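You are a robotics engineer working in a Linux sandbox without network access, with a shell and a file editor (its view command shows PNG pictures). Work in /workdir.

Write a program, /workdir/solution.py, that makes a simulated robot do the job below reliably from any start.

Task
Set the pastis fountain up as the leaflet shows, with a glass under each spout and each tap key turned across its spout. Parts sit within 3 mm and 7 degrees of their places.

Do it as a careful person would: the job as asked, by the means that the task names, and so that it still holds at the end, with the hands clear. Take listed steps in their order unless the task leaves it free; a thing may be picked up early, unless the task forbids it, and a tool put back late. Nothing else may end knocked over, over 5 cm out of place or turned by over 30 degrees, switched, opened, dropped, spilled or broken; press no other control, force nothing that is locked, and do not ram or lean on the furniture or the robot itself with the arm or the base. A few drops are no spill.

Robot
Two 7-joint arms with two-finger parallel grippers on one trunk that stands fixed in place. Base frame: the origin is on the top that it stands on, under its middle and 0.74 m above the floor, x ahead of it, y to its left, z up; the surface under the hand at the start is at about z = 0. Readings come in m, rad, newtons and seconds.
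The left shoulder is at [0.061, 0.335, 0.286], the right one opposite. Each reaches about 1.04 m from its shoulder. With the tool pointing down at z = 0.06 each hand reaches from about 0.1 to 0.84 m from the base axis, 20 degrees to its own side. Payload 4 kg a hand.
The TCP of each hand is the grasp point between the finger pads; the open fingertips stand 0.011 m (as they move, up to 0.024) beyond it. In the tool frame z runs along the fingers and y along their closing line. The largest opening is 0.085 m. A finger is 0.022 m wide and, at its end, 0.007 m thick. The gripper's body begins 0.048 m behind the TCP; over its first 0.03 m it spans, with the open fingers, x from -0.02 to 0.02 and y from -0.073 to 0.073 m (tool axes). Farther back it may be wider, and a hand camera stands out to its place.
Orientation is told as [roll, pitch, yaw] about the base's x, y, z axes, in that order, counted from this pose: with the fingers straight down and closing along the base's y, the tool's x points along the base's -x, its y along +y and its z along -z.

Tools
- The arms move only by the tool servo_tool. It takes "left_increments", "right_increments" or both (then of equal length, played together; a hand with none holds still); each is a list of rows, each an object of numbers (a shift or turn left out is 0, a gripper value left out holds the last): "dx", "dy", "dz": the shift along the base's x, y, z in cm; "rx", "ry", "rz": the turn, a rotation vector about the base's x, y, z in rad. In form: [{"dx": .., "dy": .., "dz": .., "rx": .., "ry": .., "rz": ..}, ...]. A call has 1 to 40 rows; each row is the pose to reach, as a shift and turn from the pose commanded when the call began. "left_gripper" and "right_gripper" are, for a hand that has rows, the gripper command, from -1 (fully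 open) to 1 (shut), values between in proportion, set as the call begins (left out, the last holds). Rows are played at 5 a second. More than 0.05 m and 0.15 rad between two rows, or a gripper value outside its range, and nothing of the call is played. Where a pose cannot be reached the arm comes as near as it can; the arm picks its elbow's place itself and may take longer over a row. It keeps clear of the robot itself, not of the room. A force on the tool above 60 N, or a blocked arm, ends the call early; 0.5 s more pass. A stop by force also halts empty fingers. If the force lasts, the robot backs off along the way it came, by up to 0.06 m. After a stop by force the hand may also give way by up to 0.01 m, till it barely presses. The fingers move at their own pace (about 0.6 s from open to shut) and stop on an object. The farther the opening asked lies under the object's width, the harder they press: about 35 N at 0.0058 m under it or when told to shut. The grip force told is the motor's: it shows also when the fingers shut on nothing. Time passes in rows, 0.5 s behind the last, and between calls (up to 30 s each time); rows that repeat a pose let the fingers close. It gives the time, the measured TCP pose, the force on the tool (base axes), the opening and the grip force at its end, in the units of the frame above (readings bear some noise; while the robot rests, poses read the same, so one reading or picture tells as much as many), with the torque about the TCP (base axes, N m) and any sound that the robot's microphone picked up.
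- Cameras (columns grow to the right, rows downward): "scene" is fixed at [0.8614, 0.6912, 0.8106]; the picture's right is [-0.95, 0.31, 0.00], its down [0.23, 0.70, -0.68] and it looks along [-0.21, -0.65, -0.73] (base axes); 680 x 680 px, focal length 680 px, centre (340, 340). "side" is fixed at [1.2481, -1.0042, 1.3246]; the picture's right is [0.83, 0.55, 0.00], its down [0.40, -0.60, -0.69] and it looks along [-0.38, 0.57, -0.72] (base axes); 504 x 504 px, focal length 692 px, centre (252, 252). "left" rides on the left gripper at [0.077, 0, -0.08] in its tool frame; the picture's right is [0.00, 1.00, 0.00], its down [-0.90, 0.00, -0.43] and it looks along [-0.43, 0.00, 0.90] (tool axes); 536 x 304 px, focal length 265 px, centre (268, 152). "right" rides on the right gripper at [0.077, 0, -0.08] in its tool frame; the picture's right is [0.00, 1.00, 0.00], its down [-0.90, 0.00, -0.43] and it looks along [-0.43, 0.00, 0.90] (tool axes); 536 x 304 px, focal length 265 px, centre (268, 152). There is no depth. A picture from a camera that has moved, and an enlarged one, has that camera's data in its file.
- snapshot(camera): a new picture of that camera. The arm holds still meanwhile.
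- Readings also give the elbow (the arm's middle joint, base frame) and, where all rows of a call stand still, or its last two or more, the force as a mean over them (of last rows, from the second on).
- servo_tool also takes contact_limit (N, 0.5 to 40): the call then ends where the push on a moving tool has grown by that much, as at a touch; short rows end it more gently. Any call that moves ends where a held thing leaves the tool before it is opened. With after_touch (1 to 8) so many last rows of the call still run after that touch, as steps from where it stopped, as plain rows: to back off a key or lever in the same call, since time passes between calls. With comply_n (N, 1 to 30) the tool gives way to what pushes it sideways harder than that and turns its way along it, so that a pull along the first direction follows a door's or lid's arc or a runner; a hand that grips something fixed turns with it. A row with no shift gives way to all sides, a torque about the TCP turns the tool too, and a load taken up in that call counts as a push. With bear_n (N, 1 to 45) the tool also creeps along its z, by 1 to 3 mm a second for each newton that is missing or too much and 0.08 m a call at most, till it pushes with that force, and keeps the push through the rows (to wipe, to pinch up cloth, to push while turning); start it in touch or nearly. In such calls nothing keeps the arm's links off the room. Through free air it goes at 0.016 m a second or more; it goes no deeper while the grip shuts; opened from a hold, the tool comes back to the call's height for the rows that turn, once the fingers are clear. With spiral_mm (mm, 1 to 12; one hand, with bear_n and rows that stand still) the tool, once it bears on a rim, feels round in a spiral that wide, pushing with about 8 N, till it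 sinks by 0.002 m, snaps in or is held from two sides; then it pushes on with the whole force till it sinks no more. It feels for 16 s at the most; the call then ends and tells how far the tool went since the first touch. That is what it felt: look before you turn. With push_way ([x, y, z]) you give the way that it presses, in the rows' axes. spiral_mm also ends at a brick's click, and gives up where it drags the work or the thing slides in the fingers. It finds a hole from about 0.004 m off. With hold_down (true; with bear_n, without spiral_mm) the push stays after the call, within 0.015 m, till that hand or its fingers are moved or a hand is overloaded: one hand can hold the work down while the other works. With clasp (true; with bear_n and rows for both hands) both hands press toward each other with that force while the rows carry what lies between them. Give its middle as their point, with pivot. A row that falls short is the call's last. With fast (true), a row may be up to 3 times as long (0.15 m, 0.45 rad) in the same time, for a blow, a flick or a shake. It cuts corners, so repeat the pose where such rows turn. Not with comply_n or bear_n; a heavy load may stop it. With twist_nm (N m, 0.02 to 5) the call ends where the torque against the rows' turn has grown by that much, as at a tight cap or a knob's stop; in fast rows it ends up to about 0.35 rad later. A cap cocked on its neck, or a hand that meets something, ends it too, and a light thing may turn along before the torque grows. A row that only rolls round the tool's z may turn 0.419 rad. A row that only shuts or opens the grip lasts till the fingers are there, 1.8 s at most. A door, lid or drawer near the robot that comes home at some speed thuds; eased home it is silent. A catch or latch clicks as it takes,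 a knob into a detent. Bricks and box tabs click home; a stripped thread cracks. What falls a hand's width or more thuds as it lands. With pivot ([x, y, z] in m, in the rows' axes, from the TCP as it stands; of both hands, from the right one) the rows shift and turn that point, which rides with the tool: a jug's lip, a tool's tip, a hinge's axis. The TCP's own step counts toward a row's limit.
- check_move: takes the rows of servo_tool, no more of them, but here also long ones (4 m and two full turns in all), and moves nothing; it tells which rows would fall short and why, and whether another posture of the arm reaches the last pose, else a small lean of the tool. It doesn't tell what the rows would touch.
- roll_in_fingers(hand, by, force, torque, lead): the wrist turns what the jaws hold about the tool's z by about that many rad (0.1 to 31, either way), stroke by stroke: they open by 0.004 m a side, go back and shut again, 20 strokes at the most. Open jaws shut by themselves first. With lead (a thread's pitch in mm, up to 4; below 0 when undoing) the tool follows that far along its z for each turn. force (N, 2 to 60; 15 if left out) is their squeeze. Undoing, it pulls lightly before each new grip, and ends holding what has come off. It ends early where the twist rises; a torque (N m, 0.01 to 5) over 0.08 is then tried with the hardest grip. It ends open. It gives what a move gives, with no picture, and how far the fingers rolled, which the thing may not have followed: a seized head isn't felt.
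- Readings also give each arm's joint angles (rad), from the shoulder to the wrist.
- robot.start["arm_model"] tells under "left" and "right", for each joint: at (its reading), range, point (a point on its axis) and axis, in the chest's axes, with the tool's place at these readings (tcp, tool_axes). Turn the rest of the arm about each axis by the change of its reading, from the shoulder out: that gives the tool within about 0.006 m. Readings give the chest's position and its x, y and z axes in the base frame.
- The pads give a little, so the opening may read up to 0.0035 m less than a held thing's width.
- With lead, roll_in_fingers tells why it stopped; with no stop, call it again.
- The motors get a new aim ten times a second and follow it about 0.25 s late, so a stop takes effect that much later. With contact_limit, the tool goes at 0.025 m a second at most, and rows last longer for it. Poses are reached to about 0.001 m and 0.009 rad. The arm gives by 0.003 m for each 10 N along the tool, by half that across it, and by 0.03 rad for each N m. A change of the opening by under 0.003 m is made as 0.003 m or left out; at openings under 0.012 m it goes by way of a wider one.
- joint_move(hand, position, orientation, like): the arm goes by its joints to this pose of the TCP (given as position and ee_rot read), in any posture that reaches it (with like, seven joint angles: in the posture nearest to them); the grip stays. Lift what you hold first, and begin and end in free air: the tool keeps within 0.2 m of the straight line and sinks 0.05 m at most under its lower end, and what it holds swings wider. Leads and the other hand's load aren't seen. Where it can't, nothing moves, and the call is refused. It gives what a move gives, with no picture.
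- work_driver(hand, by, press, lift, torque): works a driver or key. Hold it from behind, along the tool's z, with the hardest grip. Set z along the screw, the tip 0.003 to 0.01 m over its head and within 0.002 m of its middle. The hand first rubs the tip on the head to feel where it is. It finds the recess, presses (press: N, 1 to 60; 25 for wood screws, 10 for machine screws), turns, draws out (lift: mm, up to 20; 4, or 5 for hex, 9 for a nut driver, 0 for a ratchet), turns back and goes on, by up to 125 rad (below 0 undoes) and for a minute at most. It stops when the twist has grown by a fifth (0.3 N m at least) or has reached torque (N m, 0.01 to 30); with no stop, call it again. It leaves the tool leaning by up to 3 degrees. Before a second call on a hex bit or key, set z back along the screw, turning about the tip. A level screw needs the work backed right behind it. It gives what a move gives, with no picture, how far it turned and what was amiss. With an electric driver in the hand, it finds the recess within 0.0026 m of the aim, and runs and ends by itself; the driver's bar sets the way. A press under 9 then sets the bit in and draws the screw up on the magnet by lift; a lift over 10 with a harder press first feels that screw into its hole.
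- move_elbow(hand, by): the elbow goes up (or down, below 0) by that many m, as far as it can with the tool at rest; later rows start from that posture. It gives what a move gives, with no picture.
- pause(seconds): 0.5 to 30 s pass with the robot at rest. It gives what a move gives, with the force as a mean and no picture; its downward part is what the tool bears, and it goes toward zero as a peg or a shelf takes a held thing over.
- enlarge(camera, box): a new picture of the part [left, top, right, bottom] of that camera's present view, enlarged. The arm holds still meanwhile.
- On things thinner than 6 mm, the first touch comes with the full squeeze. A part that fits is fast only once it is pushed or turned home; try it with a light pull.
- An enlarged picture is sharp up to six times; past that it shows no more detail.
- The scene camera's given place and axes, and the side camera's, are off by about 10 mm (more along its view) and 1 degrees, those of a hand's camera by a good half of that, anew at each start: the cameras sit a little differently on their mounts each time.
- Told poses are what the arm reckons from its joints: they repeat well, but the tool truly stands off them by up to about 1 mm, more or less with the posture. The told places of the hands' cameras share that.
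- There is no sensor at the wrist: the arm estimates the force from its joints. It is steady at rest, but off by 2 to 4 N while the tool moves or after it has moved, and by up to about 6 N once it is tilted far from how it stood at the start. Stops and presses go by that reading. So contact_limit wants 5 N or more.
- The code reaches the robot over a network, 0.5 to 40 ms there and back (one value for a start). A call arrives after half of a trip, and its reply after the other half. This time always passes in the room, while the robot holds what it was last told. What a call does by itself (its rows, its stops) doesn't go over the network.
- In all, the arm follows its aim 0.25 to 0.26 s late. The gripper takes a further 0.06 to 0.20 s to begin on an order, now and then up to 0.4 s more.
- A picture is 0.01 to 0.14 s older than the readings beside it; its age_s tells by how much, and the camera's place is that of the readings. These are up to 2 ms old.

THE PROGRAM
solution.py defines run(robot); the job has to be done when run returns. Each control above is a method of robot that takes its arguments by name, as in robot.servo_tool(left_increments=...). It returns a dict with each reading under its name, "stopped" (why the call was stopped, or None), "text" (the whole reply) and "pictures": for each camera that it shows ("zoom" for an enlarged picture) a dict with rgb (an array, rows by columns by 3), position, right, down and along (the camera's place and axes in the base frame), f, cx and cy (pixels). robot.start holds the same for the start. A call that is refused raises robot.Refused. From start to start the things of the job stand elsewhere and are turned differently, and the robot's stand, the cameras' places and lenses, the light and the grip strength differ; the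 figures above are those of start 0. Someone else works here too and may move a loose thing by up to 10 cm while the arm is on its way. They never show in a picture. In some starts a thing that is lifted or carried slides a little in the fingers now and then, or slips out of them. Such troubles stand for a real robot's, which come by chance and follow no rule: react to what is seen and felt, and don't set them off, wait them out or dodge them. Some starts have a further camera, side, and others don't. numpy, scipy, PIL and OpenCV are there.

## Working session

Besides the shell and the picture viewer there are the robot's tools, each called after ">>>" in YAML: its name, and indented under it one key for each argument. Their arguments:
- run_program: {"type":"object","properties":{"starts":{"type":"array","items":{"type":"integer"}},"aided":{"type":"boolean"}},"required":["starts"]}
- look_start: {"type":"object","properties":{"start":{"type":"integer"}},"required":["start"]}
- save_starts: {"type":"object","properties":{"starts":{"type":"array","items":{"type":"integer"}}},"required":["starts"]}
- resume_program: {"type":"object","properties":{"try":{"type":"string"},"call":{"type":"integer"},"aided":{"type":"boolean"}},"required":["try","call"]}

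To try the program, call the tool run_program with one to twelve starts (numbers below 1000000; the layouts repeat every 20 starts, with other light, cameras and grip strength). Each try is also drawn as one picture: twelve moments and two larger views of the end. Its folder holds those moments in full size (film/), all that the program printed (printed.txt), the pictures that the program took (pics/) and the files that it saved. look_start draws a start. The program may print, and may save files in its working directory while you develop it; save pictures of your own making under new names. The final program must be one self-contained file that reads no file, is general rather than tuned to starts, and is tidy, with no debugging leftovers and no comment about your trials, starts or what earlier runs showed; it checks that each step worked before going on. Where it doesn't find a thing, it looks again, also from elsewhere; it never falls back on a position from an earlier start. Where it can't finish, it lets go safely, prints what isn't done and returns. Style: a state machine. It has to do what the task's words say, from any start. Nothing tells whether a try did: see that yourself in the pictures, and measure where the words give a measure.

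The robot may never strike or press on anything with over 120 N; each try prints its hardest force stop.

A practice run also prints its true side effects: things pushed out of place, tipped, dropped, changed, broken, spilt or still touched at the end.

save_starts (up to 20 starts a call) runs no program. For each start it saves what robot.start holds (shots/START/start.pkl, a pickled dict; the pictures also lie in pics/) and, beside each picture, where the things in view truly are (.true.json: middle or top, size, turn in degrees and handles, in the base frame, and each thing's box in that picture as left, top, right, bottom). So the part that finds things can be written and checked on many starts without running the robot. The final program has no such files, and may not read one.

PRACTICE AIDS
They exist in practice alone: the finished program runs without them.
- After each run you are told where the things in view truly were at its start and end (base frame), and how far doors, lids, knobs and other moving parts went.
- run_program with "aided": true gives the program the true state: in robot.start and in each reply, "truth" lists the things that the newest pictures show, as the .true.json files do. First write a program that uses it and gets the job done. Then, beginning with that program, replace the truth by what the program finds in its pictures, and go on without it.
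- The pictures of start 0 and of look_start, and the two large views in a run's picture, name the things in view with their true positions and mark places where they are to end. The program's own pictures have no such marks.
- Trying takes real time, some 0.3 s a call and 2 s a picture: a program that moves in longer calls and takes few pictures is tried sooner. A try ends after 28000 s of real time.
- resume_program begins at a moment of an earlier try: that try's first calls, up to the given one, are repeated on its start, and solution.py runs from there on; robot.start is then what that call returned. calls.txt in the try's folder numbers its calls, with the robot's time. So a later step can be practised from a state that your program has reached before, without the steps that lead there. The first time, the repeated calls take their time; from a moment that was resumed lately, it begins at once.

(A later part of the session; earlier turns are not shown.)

```bash
cd /workdir; wc -l src/*.py; cat build.sh; cat src/10_geom.py
```

```text
  221 src/10_geom.py
  184 src/20_parts.py
  291 src/30_vision.py
  177 src/40_hand.py
  442 src/50_job.py
   50 src/90_dev.py
 1365 total
#!/bin/bash
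cd /workdir
if [ "$1" = final ]; then cat src/[0-5]*.py > solution.py; else cat src/[0-5]*.py src/90_dev.py $1 > solution.py; fi
python3 -c "import solution" && wc -l solution.py
import copy
from dataclasses import dataclass

import cv2
import numpy as np
from scipy import ndimage
from scipy.optimize import least_squares
from scipy.spatial import ConvexHull
from scipy.spatial.transform import Rotation

MM = 1e-3
UP = np.array([0.0, 0.0, 1.0])
TOOL_DOWN = np.diag([-1.0, 1.0, -1.0])


# ---------------------------------------------------------------- geometry

def unit(v):
    return v / (np.linalg.norm(v, axis=-1, keepdims=True) + 1e-12)


def turn(vector):
    return Rotation.from_rotvec(vector).as_matrix()


def turn_z(angle):
    return turn(UP * angle)


def turn_between(start, end):
    return Rotation.from_matrix(end @ start.T).as_rotvec()


def wrap(angle, period):
    return (angle + period / 2) % period - period / 2


class Pose:
    """A rigid placement: origin p, and axes in the columns of R."""

    def __init__(self, p=(0, 0, 0), R=None):
        self.p = np.array(p, float)
        self.R = np.eye(3) if R is None else np.array(R, float)

    def __matmul__(self, other):
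        return Pose(self.apply(other.p), self.R @ other.R)

    def apply(self, points):
        return np.asarray(points) @ self.R.T + self.p

    def local(self, points):
        return (np.asarray(points) - self.p) @ self.R

    def inverse(self):
        return Pose(-self.p @ self.R, self.R.T)

    def shifted(self, by):
        return Pose(self.p + by, self.R)

    def turned(self, vector, about):
        return Pose(about + turn(vector) @ (self.p - about), turn(vector) @ self.R)

    def raised(self, height):
        return self.shifted(UP * height)

    @property
    def yaw(self):
        return np.arctan2(-self.R[0, 1], self.R[1, 1])

    @property
    def tilt(self):
        return np.arccos(np.clip(self.R[2, 2], -1, 1))


def upright(p, yaw=0.0):
    return Pose(p, turn_z(yaw))


def blend(start, end, share):
    return Pose(start.p + share * (end.p - start.p), turn(share * turn_between(start.R, end.R)) @ start.R)


def angle_between(a, b):
    return np.linalg.norm(turn_between(a.R, b.R))


def apart(a, b):
    """The distance between two poses, seen from above."""
    return np.linalg.norm((a.p - b.p)[:2])


# ---------------------------------------------------------------- shapes

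def spread(counts):
    """Cuts each piece into that many bits; gives each bit's piece, and its middle (0 to 1) along the piece."""
    piece = np.repeat(np.arange(len(counts)), counts)
    return piece, np.concatenate([(np.arange(n) + 0.5) / max(n, 1) for n in counts])


class Turned:
    """A body of revolution. The profile is (radius, height) in mm, counter-clockwise;
    a third entry marks a circle that shows as an edge also where it is no outline."""

    CELL = 0.25 * MM

    def __init__(self, profile, pose=None, clear=False, spacing=2.0):
        self.pose, self.clear = pose or Pose(), clear
        self.profile = np.array([q[:2] for q in profile], float) * MM
        self.crease = np.array([len(q) > 2 for q in profile])
        self.step = np.roll(self.profile, -1, 0) - self.profile
        self.normals = unit(np.c_[self.step[:, 1], -self.step[:, 0]])
        self.circle, share = spread(4 * np.ceil(self.profile[:, 0] * np.pi / 2 / (spacing * MM)).astype(int))
        self.outward = np.c_[np.cos(2 * np.pi * share), np.sin(2 * np.pi * share)]
        walls = (self.normals[:, 0] > 1e-6) * np.linalg.norm(self.step, axis=1)
        self.wall, self.share = spread(np.ceil(walls / (spacing * MM)).astype(int))
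        radius, height = self.profile[self.circle].T
        self.rims = np.c_[self.outward * radius[:, None], height]
        self.corners = self.pose.apply(self.rims)
        self.low = np.array([0.0, self.profile[:, 1].min()]) - 4 * self.CELL
        cells = (self.profile - self.low) / self.CELL
        cells[self.profile[:, 0] == 0, 0] = -4
        mask = np.zeros(np.ceil(cells.max(0))[::-1].astype(int) + 4, np.uint8)
        cv2.fillPoly(mask, [np.round((cells - 0.5) * 16).astype(np.int32)], 1, shift=4)
        self.mask = ndimage.distance_transform_edt(mask) > 2.1

    def inside(self, points):
        q = self.pose.local(points)
        col = (np.hypot(q[..., 0], q[..., 1]) - self.low[0]) / self.CELL
        row = (q[..., 2] - self.low[1]) / self.CELL
        return self.mask[np.clip(row, 0, self.mask.shape[0] - 1).astype(int),
                         np.clip(col, 0, self.mask.shape[1] - 1).astype(int)]

    def edges(self, eye):
        """Points and tangents along the circles and outlines that are edges, seen from the eye."""
        eye = self.pose.local(eye)
        sight = np.c_[self.outward @ eye[:2], np.full(len(self.rims), eye[2])] - self.profile[self.circle]
        before, after = ((sight * self.normals[i]).sum(1) > 0 for i in (self.circle - 1, self.circle))
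        shown = (before != after) | (self.crease[self.circle] & (before | self.clear))
        points, tangents = [self.rims[shown]], [self.outward[shown] @ [[0, 1, 0], [-1, 0, 0]]]
        start, step, normal = self.profile[self.wall], self.step[self.wall], self.normals[self.wall]
        cosine = (start[:, 0] - normal[:, 1] * (eye[2] - start[:, 1]) / normal[:, 0]) / (np.hypot(*eye[:2]) + 1e-9)
        shown = np.abs(cosine) < 1
        spot, step = (start + self.share[:, None] * step)[shown], step[shown]
        for side in (-1, 1):
            angle = np.arctan2(eye[1], eye[0]) + side * np.arccos(cosine[shown])
            outward = np.c_[np.cos(angle), np.sin(angle)]
            points.append(np.c_[outward * spot[:, :1], spot[:, 1]])
            tangents.append(unit(np.c_[outward * step[:, :1], step[:, 1]]))
        return self.pose.apply(np.vstack(points)), np.vstack(tangents) @ self.pose.R.T


class Block:
    """A convex body from its corners in mm."""

    clear = False

    def __init__(self, corners, creases=True, spacing=1.5):
        self.corners, self.creases = np.array(corners, float) * MM, creases
        hull = ConvexHull(self.corners)
        self.planes = hull.equations
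        points, tangents, faces = [], [], []
        for i, simplex in enumerate(hull.simplices):
            for k, j in enumerate(hull.neighbors[i]):
                if j > i and self.planes[i, :3] @ self.planes[j, :3] < 0.999:
                    a, b = self.corners[np.delete(simplex, k)]
                    count = int(np.linalg.norm(b - a) / (spacing * MM))
                    for n in range(count):
                        points.append(a + (b - a) * (n + 1) / (count + 1))
                        tangents.append(unit(b - a))
                        faces.append((i, j))
        self.points, self.tangents, self.faces = np.array(points), np.array(tangents), np.array(faces)

    def inside(self, points):
        return (points @ self.planes[:, :3].T + self.planes[:, 3]).max(-1) < -0.3 * MM

    def edges(self, eye):
        facing = (self.planes[:, :3] @ eye + self.planes[:, 3] > 0)[self.faces].sum(1)
        shown = (facing == 1) | (self.creases & (facing == 2))
        return self.points[shown], self.tangents[shown]


def box(xs, ys, zs):
    return [(x, y, z) for x in xs for y in ys for z in zs]


class Shape:
    """A part made of bodies; its origin is the middle of its underside."""

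    def __init__(self, *bodies):
        self.bodies = bodies
        self.corners = np.vstack([body.corners for body in bodies])
        self.middle = (self.corners.min(0) + self.corners.max(0)) / 2
        self.height = self.corners[:, 2].max()
        self.radius = np.linalg.norm(self.corners[:, :2], axis=1).max()
        self.core = np.linalg.norm(bodies[0].corners[:, :2], axis=1).max()
        self.opaque = [body for body in bodies if not body.clear]
        self.bounds = np.array([(body.corners.min(0), body.corners.max(0)) for body in self.opaque])

    def hides(self, points, eye):
        """Which of the points lie behind the opaque bodies, seen from the eye."""
        hidden = np.zeros(len(points), bool)
        if not self.opaque:
            return hidden
        way = unit(eye - points)
        walls = (self.bounds[:, :, None] - points) / (way + 1e-12)
        enters = np.maximum(walls.min(1).max(-1), 0.5 * MM)
        leaves = np.minimum(walls.max(1).min(-1), np.linalg.norm(eye - points, axis=1))
        for body, enter, leave in zip(self.opaque, enters, leaves):
            hit = np.flatnonzero((leave > enter) & ~hidden)
            if len(hit):
                steps = np.linspace(0, 1, int(np.clip((leave - enter)[hit].max() / (0.6 * MM), 4, 150)))
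                along = enter[hit, None] + (leave - enter)[hit, None] * steps
                hidden[hit] = body.inside(points[hit, None] + along[..., None] * way[hit, None]).any(1)
        return hidden

    def seen_from(self, eye, most=2000):
        """Points and tangents along the edges that show from the eye."""
        points, tangents = (np.vstack(column) for column in zip(*(body.edges(eye) for body in self.bodies)))
        pick = np.linspace(0, len(points) - 1, min(most, len(points))).astype(int)
        pick = pick[~self.hides(points[pick], eye)]
        return points[pick], tangents[pick]
```

```bash
cd /workdir; cat src/0*.py; cat src/20_parts.py
```

```text
# ---------------------------------------------------------------- the fountain's parts

TABLE, BOARD = 0.0, 12 * MM
QUARTER = np.pi / 2
DIAGONALS = [turn_z(QUARTER * (k + 0.5)) for k in range(4)]


def rod(start, end, radius):
    along = unit(end - start)
    across = unit(np.cross(along, [0.3, 0.7, 0.1]))
    length = np.linalg.norm(end - start)
    return Turned([(0, 0), (radius, 0), (radius, length), (0, length)],
                  Pose(start * MM, np.c_[across, np.cross(along, across), along]))


def foot_shape():
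    ring = [(20.4, 16, 1), (23.9, 16, 1), (23.9, 20.6), (21.4, 20.6)]
    return Shape(Turned([(0, 0), (114, 0), (114, 13.4), (112.4, 16), (0, 16)], spacing=4),
                 Turned([(0, 16), (27.9, 16, 1), (26.8, 19.5), (0, 19.5)]),
                 Block(box((-5.5, 5.5), (-5.5, 5.5), (19.5, 42.3))),
                 *(Turned(ring, Pose(R[:, 0] * 80 * MM)) for R in DIAGONALS))


def stem_shape():
    return Shape(Turned([(0, 0), (22, 0, 1), (22, 3.4), (14.1, 24.7), (7.9, 30.2), (12, 39.2), (12.9, 40.2),
                         (12, 41.2), (12, 55), (12.9, 56), (12, 57), (7.1, 76.6), (14, 85.6), (14, 88.7, 1),
                         (0, 88.7)]),
                 Block(box((-5.4, 5.4), (-5.4, 5.4), (88.7, 102)), spacing=1.0))


def glass_shape():
    return Shape(Turned([(0, 0), (18.4, 0), (19.1, 1.5), (19, 10), (21.8, 33.7, 1), (21.95, 35.1, 1),
                         (25.9, 74, 1), (24, 74, 1), (16.85, 11.8, 1), (0, 11.8)], clear=True))


def crown_shape():
    bodies = [Turned([(0, 0), (16.6, 0), (19, 3.3), (19, 15.2), (21, 22.2), (21, 25, 1), (9, 25), (9, 42),
                      (7, 46, 1), (0, 46)])]
    tap = [(0, 6), (8.95, 6), (8.95, 24, 1), (6.6, 24, 1), (5, 21), (5, 8), (0, 8)]
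    for out in (R[:, 0] for R in DIAGONALS):
        bodies += [Turned(tap, Pose(out * 60 * MM)),
                   rod(out * 17 + UP * 14, out * 53 + UP * 14, 3.7),
                   rod(out * 67 + UP * 14, out * 75.7 + UP * 13, 2.9),
                   rod(out * 77.9 + UP * 11.5, out * 80.1 + UP * 5, 2.9)]
    return Shape(*bodies)


def key_shape():
    wing = [(5, 2.9, 18.6), (13, 2.9, 28.5), (11.8, 2.9, 34.6), (10.6, 2.2, 36.9)]
    return Shape(Turned([(0, 0), (3.4, 0), (4.7, 2.6), (4.7, 16), (7.9, 16), (7.9, 17.7), (0, 19.5)], spacing=1.1),
                 Block([q for x, y, z in wing for q in box((-x, x), (-y, y), (z,))], creases=False, spacing=1.0))


def seal_shape():
    return Shape(Turned([(9.95, 0, 1), (21, 0, 1), (21, 5, 1), (9.95, 5, 1)]))


def globe_shape():
    slopes = np.linspace(-np.arccos(22.5 / 54.9), np.arccos(28 / 54.9), 17)
    belly = list(zip(54.9 * np.cos(slopes), 56.5 + 44.5 * np.sin(slopes)))
    return Shape(Turned([(9.55, 0), (22.5, 0), (22.5, 16, 1), (9.55, 16, 1)]),
                 Turned([(0, 16), *belly, (28, 110, 1), (25, 110, 1), (25, 95), (0, 95)], clear=True))


def strainer_shape():
    return Shape(Turned([(0, 0), (21, 0), (24.35, 5.5), (24.35, 28), (28.5, 28), (28.5, 30), (27, 30), (27, 41, 1),
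                         (25, 41, 1), (25, 30), (22.4, 30), (22.4, 3.3), (0, 3.3)]))


def lid_shape():
    return Shape(Turned([(0, 0), (22.3, 0), (24.15, 3.1), (24.15, 8), (29, 8), (29, 9), (20.2, 16), (4, 19.3),
                         (4, 23.2), (7.9, 24.2), (7.9, 32.5), (5.9, 35), (0, 35)]))


def is_brass(r, g, b):
    return b < 0.6 * g < 0.6 * r


def is_black(r, g, b):
    return max(r, g, b) < 90


def is_red(r, g, b):
    return r > 1.5 * max(g, b)


def is_steel(r, g, b):
    return b > 0.45 * r and b > 0.58 * g


def spots(radius, height):
    return np.array([turn_z(k * QUARTER / 2) @ [radius, 0, height] for k in range(8)]) * MM


@dataclass(eq=False)
class Kind:
    """A kind of part: how it looks, and how it is gripped and fitted. Lengths are in m."""

    name: str
    shape: Shape
    period: float = 0.0     # the turn after which it looks the same; 0 if it is round
    colour: tuple = ()      # a test of red, green and blue, and the spots where it holds
    plain: float = 0.7      # how well its edges agree with a picture of it, as a rule
    stands: float = BOARD   # the height of its underside where it is laid out
    width: float = 0.0      # across the fingers
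    opening: float = 0.0    # of the fingers before and after the grip
    pinch: float = 0.0      # height of the fingertips over its underside
    ahead: float = 0.0      # how far it is held toward the hand's camera, so that more of it shows
    depth: float = 0.0      # how far it sinks from the mouth of its place to its seat
    play: float = 0.6 * MM  # how far it may be off its line as it enters
    stand_off: float = 0.0  # how far aside it is held so that its place shows
    drop: float = 0.0       # how far over its seat it is let go


FOOT = Kind("foot", foot_shape(), QUARTER, plain=0.85, stands=TABLE)
STEM = Kind("stem", stem_shape(), QUARTER, (is_brass, spots(6, 60)), 0.7,
            width=0.0121, opening=0.030, pinch=0.091, depth=0.0225, play=0.45 * MM, stand_off=0.035)
GLASS = Kind("glass", glass_shape(), 0, (), 0.6,
             width=0.0515, opening=0.070, pinch=0.062, depth=0.005, play=0.8 * MM, stand_off=0.045)
CROWN = Kind("crown", crown_shape(), QUARTER, (is_brass, spots(14, 22)), 0.65,
             width=0.0415, opening=0.060, pinch=0.013, depth=0.0137, play=0.45 * MM, stand_off=0.035)
KEY = Kind("tap key", key_shape(), np.pi, (is_black, spots(0.5, 30)), 0.7, stands=0.014,
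           width=0.0059, opening=0.026, pinch=0.025, ahead=0.003, depth=0.016, stand_off=0.015, drop=3 * MM)
SEAL = Kind("seal", seal_shape(), 0, (is_red, spots(15.5, 4)), 0.85, stands=0.022,
            width=0.0418, opening=0.058, pinch=0.002, depth=0.021, stand_off=0.035)
GLOBE = Kind("globe", globe_shape(), 0, (), 0.65,
             width=0.0573, opening=0.075, pinch=0.099, depth=0.016, stand_off=0.080)
STRAINER = Kind("strainer", strainer_shape(), 0, (is_steel, spots(12, 25)), 0.8,
                width=0.0573, opening=0.072, pinch=0.0315, depth=0.028, stand_off=0.050)
LID = Kind("lid", lid_shape(), 0, (is_brass, spots(21, 13)), 0.75,
           width=0.0161, opening=0.035, pinch=0.024, depth=0.008, stand_off=0.050, drop=0.3 * MM)
LOOSE_KINDS = (STEM, GLASS, CROWN, KEY, SEAL, GLOBE, STRAINER, LID)


@dataclass(eq=False)
class Place:
    """Where a part belongs: on which earlier place, and how it sits in that part's frame."""

    kind: Kind
    base: "Place"
    seat: Pose

    @property
    def on_foot(self):
        return self.base.on_foot @ self.seat if self.base else self.seat


def leaflet():
    """The places in the order of the leaflet's steps."""
    foot = Place(FOOT, None, Pose())
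    stem = Place(STEM, foot, Pose(UP * 19.7 * MM))
    glasses = [Place(GLASS, foot, Pose(R @ [80 * MM, 0, 16 * MM])) for R in DIAGONALS]
    crown = Place(CROWN, stem, Pose(UP * 88.3 * MM))
    keys = [Place(KEY, crown, Pose(R @ [60 * MM, 0, 8 * MM], R @ turn_z(QUARTER))) for R in DIAGONALS]
    seal = Place(SEAL, crown, Pose(UP * 25 * MM))
    globe = Place(GLOBE, crown, Pose(UP * 30 * MM))
    strainer = Place(STRAINER, globe, Pose(UP * 82 * MM))
    lid = Place(LID, strainer, Pose(UP * 33 * MM))
    return [foot, stem, *glasses, crown, *keys, seal, globe, strainer, lid]


@dataclass(eq=False)
class Part:
    """A part as it was last seen."""

    kind: Kind
    pose: Pose

    @property
    def corners(self):
        return self.pose.apply(self.kind.shape.corners)

    @property
    def middle(self):
        return self.pose.apply(self.kind.shape.middle)

    def overlaps(self, other):
        """Whether the two would fill the same room."""
        mine, theirs = self.kind.shape, other.kind.shape
        if np.linalg.norm((self.middle - other.middle)[:2]) < 0.6 * (mine.core + theirs.core):
            return self.corners[:, 2].min() < other.corners[:, 2].max() - 4 * MM
        return Falsecat: 'src/0*.py': No such file or directory
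```

```bash
cd /workdir; cat src/30_vision.py
```

```text
# ---------------------------------------------------------------- seeing

class View:
    """A picture, the place of its camera, and the pixels that the hand's own load and fingers cover."""

    def __init__(self, picture, mount=None):
        axes = np.c_[picture["right"], picture["down"], picture["along"]]
        self.told = Pose(picture["position"], Rotation.from_matrix(axes).as_matrix())
        self.mount = mount or Pose()
        self.focal, self.centre = picture["f"], np.array([picture["cx"], picture["cy"]])
        self.image = cv2.GaussianBlur(picture["rgb"].astype(np.float32), (0, 0), 0.6)
        self.free = np.zeros(self.image.shape[:2], np.uint8)
        self.free[3:-3, 3:-3] = 1
        self.grains = {}

    @property
    def pose(self):
        return self.told @ self.mount

    def project(self, points):
        q = self.pose.local(points)
        return self.centre + self.focal * q[..., :2] / np.maximum(q[..., 2:], 0.005)

    def scale(self, point):
        """Pixels for each m, at that point."""
        return self.focal / max(self.pose.local(point)[2], 0.02)

    def covered(self, outlines, margin=0.5 * MM):
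        """The same view, less the pixels behind each of these sets of points."""
        view = copy.copy(self)
        view.free = self.free.copy()
        for points in outlines:
            hull = cv2.convexHull(np.round(self.project(points)).astype(np.int32))
            cv2.fillConvexPoly(view.free, hull, 0)
            cv2.polylines(view.free, [hull], True, 0, max(3, round(2 * margin * self.scale(points.mean(0)))))
        return view

    def cells(self, pixels):
        rows, cols = self.free.shape
        return np.clip(pixels[..., 1], 0, rows - 1).astype(int), np.clip(pixels[..., 0], 0, cols - 1).astype(int)

    def shows(self, points):
        return self.free[self.cells(self.project(points))] > 0

    def normals(self, points, tangents):
        along = unit(self.project(points + tangents * 1e-4) - self.project(points))
        return np.c_[-along[:, 1], along[:, 0]]

    def edges_of(self, shape, pose, others=()):
        """The edge points of a shape that should show in this view, and their normals in the picture."""
        eye = self.pose.p
        points, tangents = shape.seen_from(pose.local(eye))
        points, tangents = pose.apply(points), tangents @ pose.R.T
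        keep = self.shows(points)
        for other in others:
            keep[keep] = ~other.kind.shape.hides(other.pose.local(points[keep]), other.pose.local(eye))
        return points[keep], self.normals(points[keep], tangents[keep])

    def grain(self, blur):
        """For each pixel a complex number: its angle is twice that of the edge there, its size (0 to 1)
        tells how plain that edge is."""
        blur = round(float(np.clip(blur, 0.7, 6.0)), 1)
        if blur not in self.grains:
            gx, gy = (cv2.Sobel(self.image, cv2.CV_32F, dx, 1 - dx, scale=1 / 8) for dx in (1, 0))
            xx, yy, xy = (cv2.GaussianBlur(g.sum(-1), (0, 0), blur) for g in (gx * gx, gy * gy, gx * gy))
            self.grains[blur] = (xx - yy + 2j * xy) / (xx + yy + 3 * np.percentile(xx + yy, 30) + 4)
        return self.grains[blur]

    def edge_offsets(self, points, normals, window):
        """How many pixels along its normal the picture's edge lies from each point, and a weight for each."""
        steps = np.arange(-window - 1.5, window + 1.51, 0.5)
        sideways = np.array([-1.5, 0, 1.5])[:, None] * (normals[:, None, None, ::-1] * [1, -1])
        probes = self.project(points)[:, None, None] + steps[:, None, None] * normals[:, None, None] + sideways
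        probes = (probes - 0.5).astype(np.float32).reshape(len(points), -1, 2)
        strips = cv2.remap(self.image, probes, None, cv2.INTER_LINEAR, borderMode=cv2.BORDER_REPLICATE)
        strips = strips.reshape(len(points), len(steps), 3, 3).mean(2)
        slope = np.linalg.norm(strips[:, 2:] - strips[:, :-2], axis=-1)
        before, here, after, steps = slope[:, :-2], slope[:, 1:-1], slope[:, 2:], steps[2:-2]
        merit = here * ((here >= before) & (here > after)) * np.exp(-0.5 * (steps / (0.6 * window)) ** 2)
        best = np.arange(len(points)), merit.argmax(1)
        a, b, c = before[best], here[best], after[best]
        offsets = steps[best[1]] + 0.25 * (a - c) / np.minimum(a - 2 * b + c, -1e-6)
        return np.where(merit[best] > 2, offsets, 0), np.where(merit[best] > 2, b / (b + 12), 0)


def scan(shape, pose, shifts, views, blur, others=(), samples=160, least=0.75):
    """For each shift of the pose: how well (-1 to 1) the shape's edges run along edges in the views.
    It counts against a pose if less than the least share of its edges shows."""
    total, count = np.zeros(len(shifts)), np.zeros(len(shifts))
    for view in views:
        eye = view.pose.p
        points, tangents = shape.seen_from(pose.local(eye), samples)
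        points, tangents = pose.apply(points), tangents @ pose.R.T
        open_to_view = np.ones(len(points), bool)
        for other in others:
            open_to_view &= ~other.kind.shape.hides(other.pose.local(points), other.pose.local(eye))
        across = np.conj(view.normals(points, tangents) @ [1, 1j]) ** 2
        cells = view.cells(view.project(points + shifts[:, None]))
        seen = view.free[cells] * open_to_view
        grain = view.grain(blur * view.scale(pose.apply(shape.middle)))
        total += ((grain[cells] * across).real * seen).mean(1)
        count += seen.mean(1)
    return total / np.maximum(count, least * len(views))


def agreement(shape, pose, views, others=(), least=0.75):
    return scan(shape, pose, np.zeros((1, 3)), views, 0.0, others, 800, least)[0]


def sweep(shape, poses, shifts, views, blur, others=(), least=0.75):
    """Of these poses, each with each of the shifts, the one that agrees best with the views."""
    scores = np.array([scan(shape, pose, shifts, views, blur, others, 400, least) for pose in poses])
    which, shift = np.unravel_index(scores.argmax(), scores.shape)
    return poses[which].shifted(shifts[shift])


def fit(shape, pose, views, slack, reach=3 * MM, others=(), axes=np.eye(3)):
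    """The pose that lays the shape's edges on those of the views, which are sought within a reach.
    slack is the likely error of the given pose: three shifts along the axes and three turns about them."""
    prior, frame = pose, np.kron(np.eye(2), axes)
    stiffness = frame @ np.diag(np.asarray(slack, float) ** -2) @ frame.T
    for window in reach * np.array([1, 0.7, 0.4, 0.25, 0.15]):
        rows, gaps, weights, widths = [], [], [], []
        for view in views:
            points, normals = view.edges_of(shape, pose, others)
            if len(points):
                pixels = max(2.0, window * view.scale(pose.apply(shape.middle)))
                offsets, strengths = view.edge_offsets(points, normals, pixels)
                q = view.pose.local(points)
                push = view.focal / q[:, 2:] * np.c_[normals, -(normals * q[:, :2]).sum(1) / q[:, 2]] @ view.pose.R.T
                rows.append(np.c_[push, np.cross(points - pose.p, push)])
                gaps.append(offsets)
                weights.append(strengths)
                widths.append(np.full(len(points), pixels / 4))
        if not rows:
            break
        rows, gaps, weights, widths = (np.concatenate(column) for column in (rows, gaps, weights, widths))
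        drift = np.r_[pose.p - prior.p, turn_between(prior.R, pose.R)]
        step = np.zeros(6)
        for _ in range(10):
            trust = 0.2 * weights / (1 + ((rows @ step - gaps) / widths) ** 2)
            step = np.linalg.solve(rows.T @ (trust[:, None] * rows) + stiffness,
                                   rows.T @ (trust * gaps) - stiffness @ drift)
        pose = Pose(pose.p + step[:3], turn(step[3:]) @ pose.R)
    return pose


def solve_mount(views, poses):
    """The mount that makes the poses of the foot in these views one upright pose on the table; and that pose."""
    seen = [view.pose.inverse() @ pose for view, pose in zip(views, poses)]

    def unpack(x):
        return Pose(x[:3], turn(x[3:6])), upright([x[6], x[7], TABLE], x[8])

    def misfit(x):
        mount, foot = unpack(x)
        errors = [x[:3] / (6 * MM), x[3:6] / 0.012]
        for view, relative in zip(views, seen):
            pose = view.told @ mount @ relative
            errors += [(pose.p - foot.p) / (0.4 * MM), turn_between(foot.R, pose.R) / 0.002]
        return np.concatenate(errors)

    first = np.r_[np.zeros(6), poses[0].p[:2], poses[0].yaw]
    return unpack(least_squares(misfit, first, x_scale=MM, loss="soft_l1", f_scale=2).x)


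def grid(half, step):
    line = np.arange(-half + step / 2, half, step)
    return np.array([(x, y, 0) for x in line for y in line])


def standing(shift, yaw=0.2, height=0.1 * MM):
    """The slack of a part that stands upright."""
    return np.array([shift, shift, height, 1e-4, 1e-4, yaw])


def has_colour(part, views):
    """Whether the part has its colour in most of the views that show it."""
    if not part.kind.colour:
        return True
    test, points = part.kind.colour[0], part.pose.apply(part.kind.colour[1])
    votes = [test(*np.median(view.image[view.cells(view.project(points[shown]))], axis=0))
             for view in views for shown in [view.shows(points)] if shown.any()]
    return 2 * sum(votes) >= len(votes)


def likeness(part, views, others=(), least=0.75):
    """How well the views agree with a part: about 1 where it is, and under a half where it is not."""
    return agreement(part.kind.shape, part.pose, views, others, least) / part.kind.plain


def refine(part, views, others=(), least=0.75):
    """The exact pose of a part that rests on something, from a pose that is some mm off."""
    kind, shape = part.kind, part.kind.shape
    yaws = np.arange(-3, 4) * 1.5 * MM / shape.radius if kind.period else [0.0]
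    poses = [part.pose.turned(UP * yaw, part.middle) for yaw in yaws]
    pose = sweep(shape, poses, grid(8 * MM, 0.5 * MM), views, 0.4 * MM, others, least)
    if kind is STEM:
        poses = [pose.turned(pose.R[:, 2] * yaw, pose.p) for yaw in np.arange(0, QUARTER, 0.05)]
        pose = sweep(Shape(shape.bodies[1]), poses, np.zeros((1, 3)), views, 0.0)
    return fit(shape, pose, views, standing(2 * MM, 0.05 if kind.period else 1e-4), 1.5 * MM, others)


def wing_ends(pose, view, tool):
    """The near and the far end of a key's wing, from the hand's camera, along the tool's axes."""
    wing = (pose.apply(KEY.shape.bodies[1].corners) - view.pose.p) @ tool.R
    slants = wing[:, 0] / wing[:, 2]
    return np.array([[wing[i, 0], wing[:, 1].mean(), wing[i, 2]] for i in (slants.argmax(), slants.argmin())])


def wing_slants(pose, view, tool):
    """The slants at which the ends of a held key's dark wing show, in the slit between the fingers."""
    near, far = wing_ends(pose, view, tool)
    first, last = near[0] / near[2], far[0] / far[2]
    rays, found = np.arange(first + 0.12, last - 0.16, -0.0008), []
    for aside in near[1] + np.linspace(-1.5, 1.5, 7) * MM:
        line = view.pose.p + (np.outer(rays, [near[2], 0, 0]) + [0, aside, near[2]]) @ tool.R.T
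        colours = ndimage.gaussian_filter1d(view.image[view.cells(view.project(line))], 2, axis=0)
        change = np.linalg.norm(np.gradient(np.sqrt(colours), axis=0), axis=1)
        brass = np.flatnonzero((0.8 * colours[:, 0] - colours[:, 2])[:len(rays) // 2] > 18).max(initial=0)
        begin = rays[np.argmax(change * (np.abs(rays - rays[brass]) < 0.005))]
        found.append((begin, rays[np.argmax(change * (np.abs(rays - (begin + last - first)) < 0.03))]))
    return np.median(found, axis=0)


def held_key_poses(pose, view, tool):
    """The poses that agree with the ends of a held key's wing. Little else of it shows, and only the two
    ends together tell a slide along the pads from one down them."""
    slants, poses = wing_slants(pose, view, tool), []

    def gaps(pose):
        ends = wing_ends(pose, view, tool)
        return slants * ends[:, 2] - ends[:, 0]

    if abs(gaps(pose)[0]) < 1.2 * MM:
        return [pose.shifted(tool.R[:, 0] * gaps(pose)[0])]
    for pitch in np.linspace(-0.12, 0.12, 25):
        pitched = pose.turned(tool.R[:, 1] * pitch, pose.apply(UP * KEY.pinch))
        along, down = np.linalg.solve(np.c_[[1, 1], -slants], gaps(pitched))
        poses.append(pitched.shifted(tool.R @ [along, 0, down]))
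    return poses


def refine_held(part, view, tool):
    """The likeness and the pose of a part that may have slid and turned between the fingers of a tool."""
    kind = part.kind

    def best_of(poses, shifts, blur, slack):
        pose = sweep(kind.shape, poses, np.array(shifts) * MM @ tool.R.T, [view], blur, (), 0.3)
        slack = [*np.multiply(slack, MM), 0.02, 0.02, 0.02 if kind.period else 1e-4]
        pose = fit(kind.shape, pose, [view], slack, 2 * MM, (), tool.R)
        return likeness(Part(kind, pose), [view], (), 0.3), pose

    if kind is KEY:
        shifts = box([0], np.arange(-1.5, 1.6, 0.25), [0])
        return best_of(held_key_poses(part.pose, view, tool), shifts, 0.3 * MM, (0.2, 1, 0.1))
    slides = box(np.arange(-10, 10, 0.7), (-1, 0, 1), np.arange(-5, 9, 0.7))
    score, pose = best_of([part.pose], slides, 0.5 * MM, (2, 1, 2))
    if score < 1:
        angles = np.linspace(-0.09, 0.09, 7)
        turns = box([0], angles, angles) if kind is CROWN else box(angles, angles, [0])
        poses = [part.pose.turned(tool.R @ vector, part.pose.apply(UP * kind.pinch)) for vector in turns]
        score, pose = max((score, pose), best_of(poses, slides[::2], 0.7 * MM, (2, 1, 2)), key=lambda find: find[0])
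    return score, pose


def search(kind, views, centre, half, heights, others=(), most=6, least=0.75):
    """The likeliest standing parts of a kind in a square about a point, as (likeness, part), the best first."""
    tile = min(half, 0.04)
    step = min(max(2.5 * MM, kind.shape.radius / 25), tile / 4)
    yaws = np.arange(0, kind.period or 0.1, np.clip(2.5 * step / kind.shape.radius, 0.1, 0.4))
    shifts, peaks = grid(tile, step), []
    side = round(np.sqrt(len(shifts)))
    for middle in grid(tile * np.ceil(half / tile), 2 * tile) + [*centre[:2], 0]:
        near = [view for view in views if view.shows(middle + grid(1.5 * tile, tile)).any()]
        for height in heights if near else ():
            poses = [upright(middle + UP * height, yaw) for yaw in yaws]
            scores = np.array([scan(kind.shape, pose, shifts, near, 0.6 * step, least=least) for pose in poses])
            best = scores.max(0)
            for i in np.flatnonzero(best == ndimage.maximum_filter(best.reshape(side, side), 7).ravel()):
                peaks.append((best[i], Part(kind, poses[scores[:, i].argmax()].shifted(shifts[i]))))
    parts = []
    for _, part in sorted(peaks, key=lambda peak: -peak[0])[:40 * most]:
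        if (len(parts) < most and all(np.linalg.norm(part.pose.p - other.pose.p) > 6 * MM for other in parts)
                and has_colour(part, views) and not any(part.overlaps(other) for other in others)):
            parts.append(part)
    for part in parts:
        part.pose = fit(kind.shape, part.pose, views, standing(0.01, 0.3 if kind.period else 1e-4), others=others)
    return sorted(((likeness(part, views, others, least), part) for part in parts), key=lambda find: -find[0])
```

```bash
cd /workdir; cat src/40_hand.py
```

```text
# ---------------------------------------------------------------- moving

FULL_OPENING = 0.085
TOUCH = 6.0
POSTURE = [-0.4, 0.5, -0.9, 1.5, 0.4, 1.4, 2.4]


class Trouble(Exception):
    """A step did not go as it should."""


def fingertip(width):
    """How far the fingertips stand beyond the TCP at that opening."""
    swing = (width / 2 - 0.005) / 0.057
    return 0.024 - 0.0526 * (1 - np.sqrt(1 - swing ** 2))


def finger_blocks(width):
    """The corners, in the tool frame, of three convex pieces for each finger."""
    tip, half = fingertip(width) / MM, width / 2 / MM
    pieces = [box((-11, 11), (half, half + 8), (tip - 39, tip - 0.5)),
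              box((-9, 9), (half + 6, half + 16), (tip - 45, tip - 6)),
              box((-20, 20), (half + 1, half + 22), (tip - 38,)) + box((-20, 20), (5, 74), (-50,))]
    return [np.array(piece) * [MM, side * MM, MM] for piece in pieces for side in (-1, 1)]


def room(points, opening):
    """How far the nearest of these points, in the tool frame, lies from the hand or from its way up."""
    half = opening / 2
    pieces = np.array([(0, 0.011, half + 0.016, fingertip(opening)), (0, 0.02, half + 0.035, -0.02),
                       (0, 0.04, 0.075, -0.045), (0.077, 0.025, 0.045, -0.06)])[:, :, None]
    middle, depth, breadth, bottom = pieces.transpose(1, 0, 2)
    x, y, z = points.T
    return np.max([np.abs(x - middle) - depth, np.abs(y) - breadth, z - bottom], axis=0).min()


def pointing_down(position, yaw):
    return Pose(position, turn_z(yaw) @ TOOL_DOWN)


class Hand:
    """One arm with its gripper and camera. readings is shared between the hands."""

    def __init__(self, robot, side, readings):
        self.robot, self.side, self.readings = robot, side, readings
        self.sign = 1 if side == "left" else -1
        self.aim = self.pose
        self.load = None
        self.mount = Pose()
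        self.camera = View(robot.start["pictures"][side])
        self.lens = self.pose.inverse() @ self.camera.told
        model = robot.start["arm_model"][side]
        joints = np.array(model["point"])
        self.shoulder = joints[1] + robot.start["chest position"]
        self.wrist = -UP * np.linalg.norm(joints[5] - model["tcp"])
        self.reach = np.linalg.norm(joints[3] - joints[1]) + np.linalg.norm(joints[5] - joints[3]) - 0.008
        self.rest = pointing_down(self.shoulder + [0.42, self.sign * 0.08, 0.03], self.sign * 0.8)

    def read(self, name):
        return np.array(self.readings[f"{self.side}_{name}"])

    @property
    def pose(self):
        return Pose(self.read("position"), Rotation.from_euler("xyz", self.read("ee_rot")).as_matrix() @ TOOL_DOWN)

    @property
    def width(self):
        return float(self.read("width"))

    @property
    def holds(self):
        return self.width > self.load.kind.width - 3 * MM and self.read("grasp_force") > 2

    @property
    def load_pose(self):
        return self.pose @ self.load.pose

    def yaw_of(self, pose):
        """The tool's yaw, counted within this wrist's range."""
        return self.sign * QUARTER + wrap(pose.yaw - self.sign * QUARTER, 2 * np.pi)

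    def reaches(self, pose):
        return (np.linalg.norm(pose.apply(self.wrist) - self.shoulder) < self.reach
                and -0.25 < self.sign * self.yaw_of(pose) < np.pi + 0.25)

    def within_reach(self, pose):
        """The pose, drawn toward the shoulder on its level as far as is needed to reach it."""
        arm = pose.apply(self.wrist) - self.shoulder
        excess = np.linalg.norm(arm[:2]) - np.sqrt(self.reach ** 2 - arm[2] ** 2)
        return pose.shifted(-unit(arm * [1, 1, 0]) * max(0.0, excess))

    def play(self, poses, opening=None, **options):
        """Goes through the poses, one for each row. Tells why the robot stopped early, if it did."""
        steps = [np.r_[(pose.p - self.aim.p) * 100, turn_between(self.aim.R, pose.R)] for pose in poses]
        options[f"{self.side}_increments"] = [dict(zip(("dx", "dy", "dz", "rx", "ry", "rz"), map(float, step)))
                                              for step in steps]
        if opening is not None:
            options[f"{self.side}_gripper"] = float(np.clip(1 - 2 * opening / FULL_OPENING, -1, 1))
        reply = self.robot.servo_tool(**options)
        self.readings.update(reply)
        exact = not reply["stopped"] and "bear_n" not in options and np.linalg.norm(self.pose.p - poses[-1].p) < 4 * MM
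        self.aim = blend(poses[-1], self.pose, 0.25) if exact else self.pose
        if self.load and not self.holds:
            raise Trouble(f"the {self.load.kind.name} has left the fingers")
        return reply["stopped"]

    def line(self, start, goal, stride):
        """Rows from one pose to another that begin and end gently."""
        spin = self.yaw_of(goal) - self.yaw_of(start)
        unspun = Pose(goal.p, turn_z(-spin) @ goal.R)
        rows = max(np.linalg.norm(goal.p - start.p) / stride,
                   (abs(spin) + np.linalg.norm(turn_between(start.R, unspun.R))) / 0.11)
        shares = np.linspace(0, 1, int(np.ceil(1.3 * rows + 1e-6)) + 1)[1:]
        poses = []
        for share in shares - 0.3 * np.sin(2 * np.pi * shares) / (2 * np.pi):
            pose = blend(start, unspun, share)
            poses.append(Pose(pose.p, turn_z(spin * share) @ pose.R))
        return poses

    def go(self, *goals, opening=None):
        """Moves through free air by way of these poses, and comes to rest."""
        poses = [self.aim]
        for goal in goals:
            poses += self.line(poses[-1], goal, 0.025 if self.load else 0.04)
        poses = poses[1:] + [goals[-1]]
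        for first in range(0, len(poses), 24):
            stopped = self.play(poses[first:first + 24], opening)
            if stopped or np.linalg.norm(self.pose.p - poses[:first + 24][-1].p) > 5 * MM:
                raise Trouble(f"the {self.side} hand did not get there: {stopped or 'out of reach'}")

    def feel(self, goal, stride=4 * MM):
        """Moves slowly to a pose; tells whether it touched something on the way."""
        poses = self.line(self.aim, goal, max(stride, np.linalg.norm(goal.p - self.aim.p) / 28))
        return bool(self.play(poses + [goal], contact_limit=TOUCH))

    def set_fingers(self, opening):
        self.play([self.aim], opening)

    def let_go(self, opening):
        self.load = None
        self.set_fingers(opening)

    def unwind(self):
        """Brings an arm that is wound the other way round into its usual posture, high over the table."""
        if np.abs(self.read("joint angles") - POSTURE).max() > 2.5:
            high = pointing_down(self.shoulder + [0.46, 0, 0.14], 0.0)
            self.go(self.aim.raised(high.p[2] - self.aim.p[2]), high)
            self.readings.update(self.robot.joint_move(hand=self.side, position=high.p.tolist(),
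                                                       orientation=[0, 0, 0], like=POSTURE))
            self.aim = self.pose

    def zoom(self, points, margin):
        """An enlarged view of some points, with a margin about them."""
        self.camera.told, self.camera.mount = self.pose @ self.lens, self.mount
        pixels, size = self.camera.project(points), np.array(self.camera.free.shape[::-1])
        half = np.ptp(pixels, axis=0) / 2 + margin * self.camera.scale(points.mean(0))
        half = np.clip(max(half / size), 1 / 12, 0.5) * size
        middle = np.clip((pixels.min(0) + pixels.max(0)) / 2, half, size - half)
        corners = [int(round(v)) for v in (*(middle - half), *(middle + half))]
        return self.view_of(self.robot.enlarge(camera=self.side, box=corners)["pictures"]["zoom"])

    def look(self, part):
        return self.zoom(part.corners, 10 * MM)

    def look_near(self, point, radius):
        return self.zoom(point[None], radius)

    def look_around(self):
        return self.view_of(self.robot.snapshot(camera=self.side)["pictures"][self.side])

    def view_of(self, picture):
        return View(picture, self.mount).covered(self.pose.apply(block) for block in finger_blocks(self.width))

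    def past_load(self, view):
        return view.covered((self.load_pose.apply(body.corners) for body in self.load.kind.shape.bodies), 4 * MM)
```

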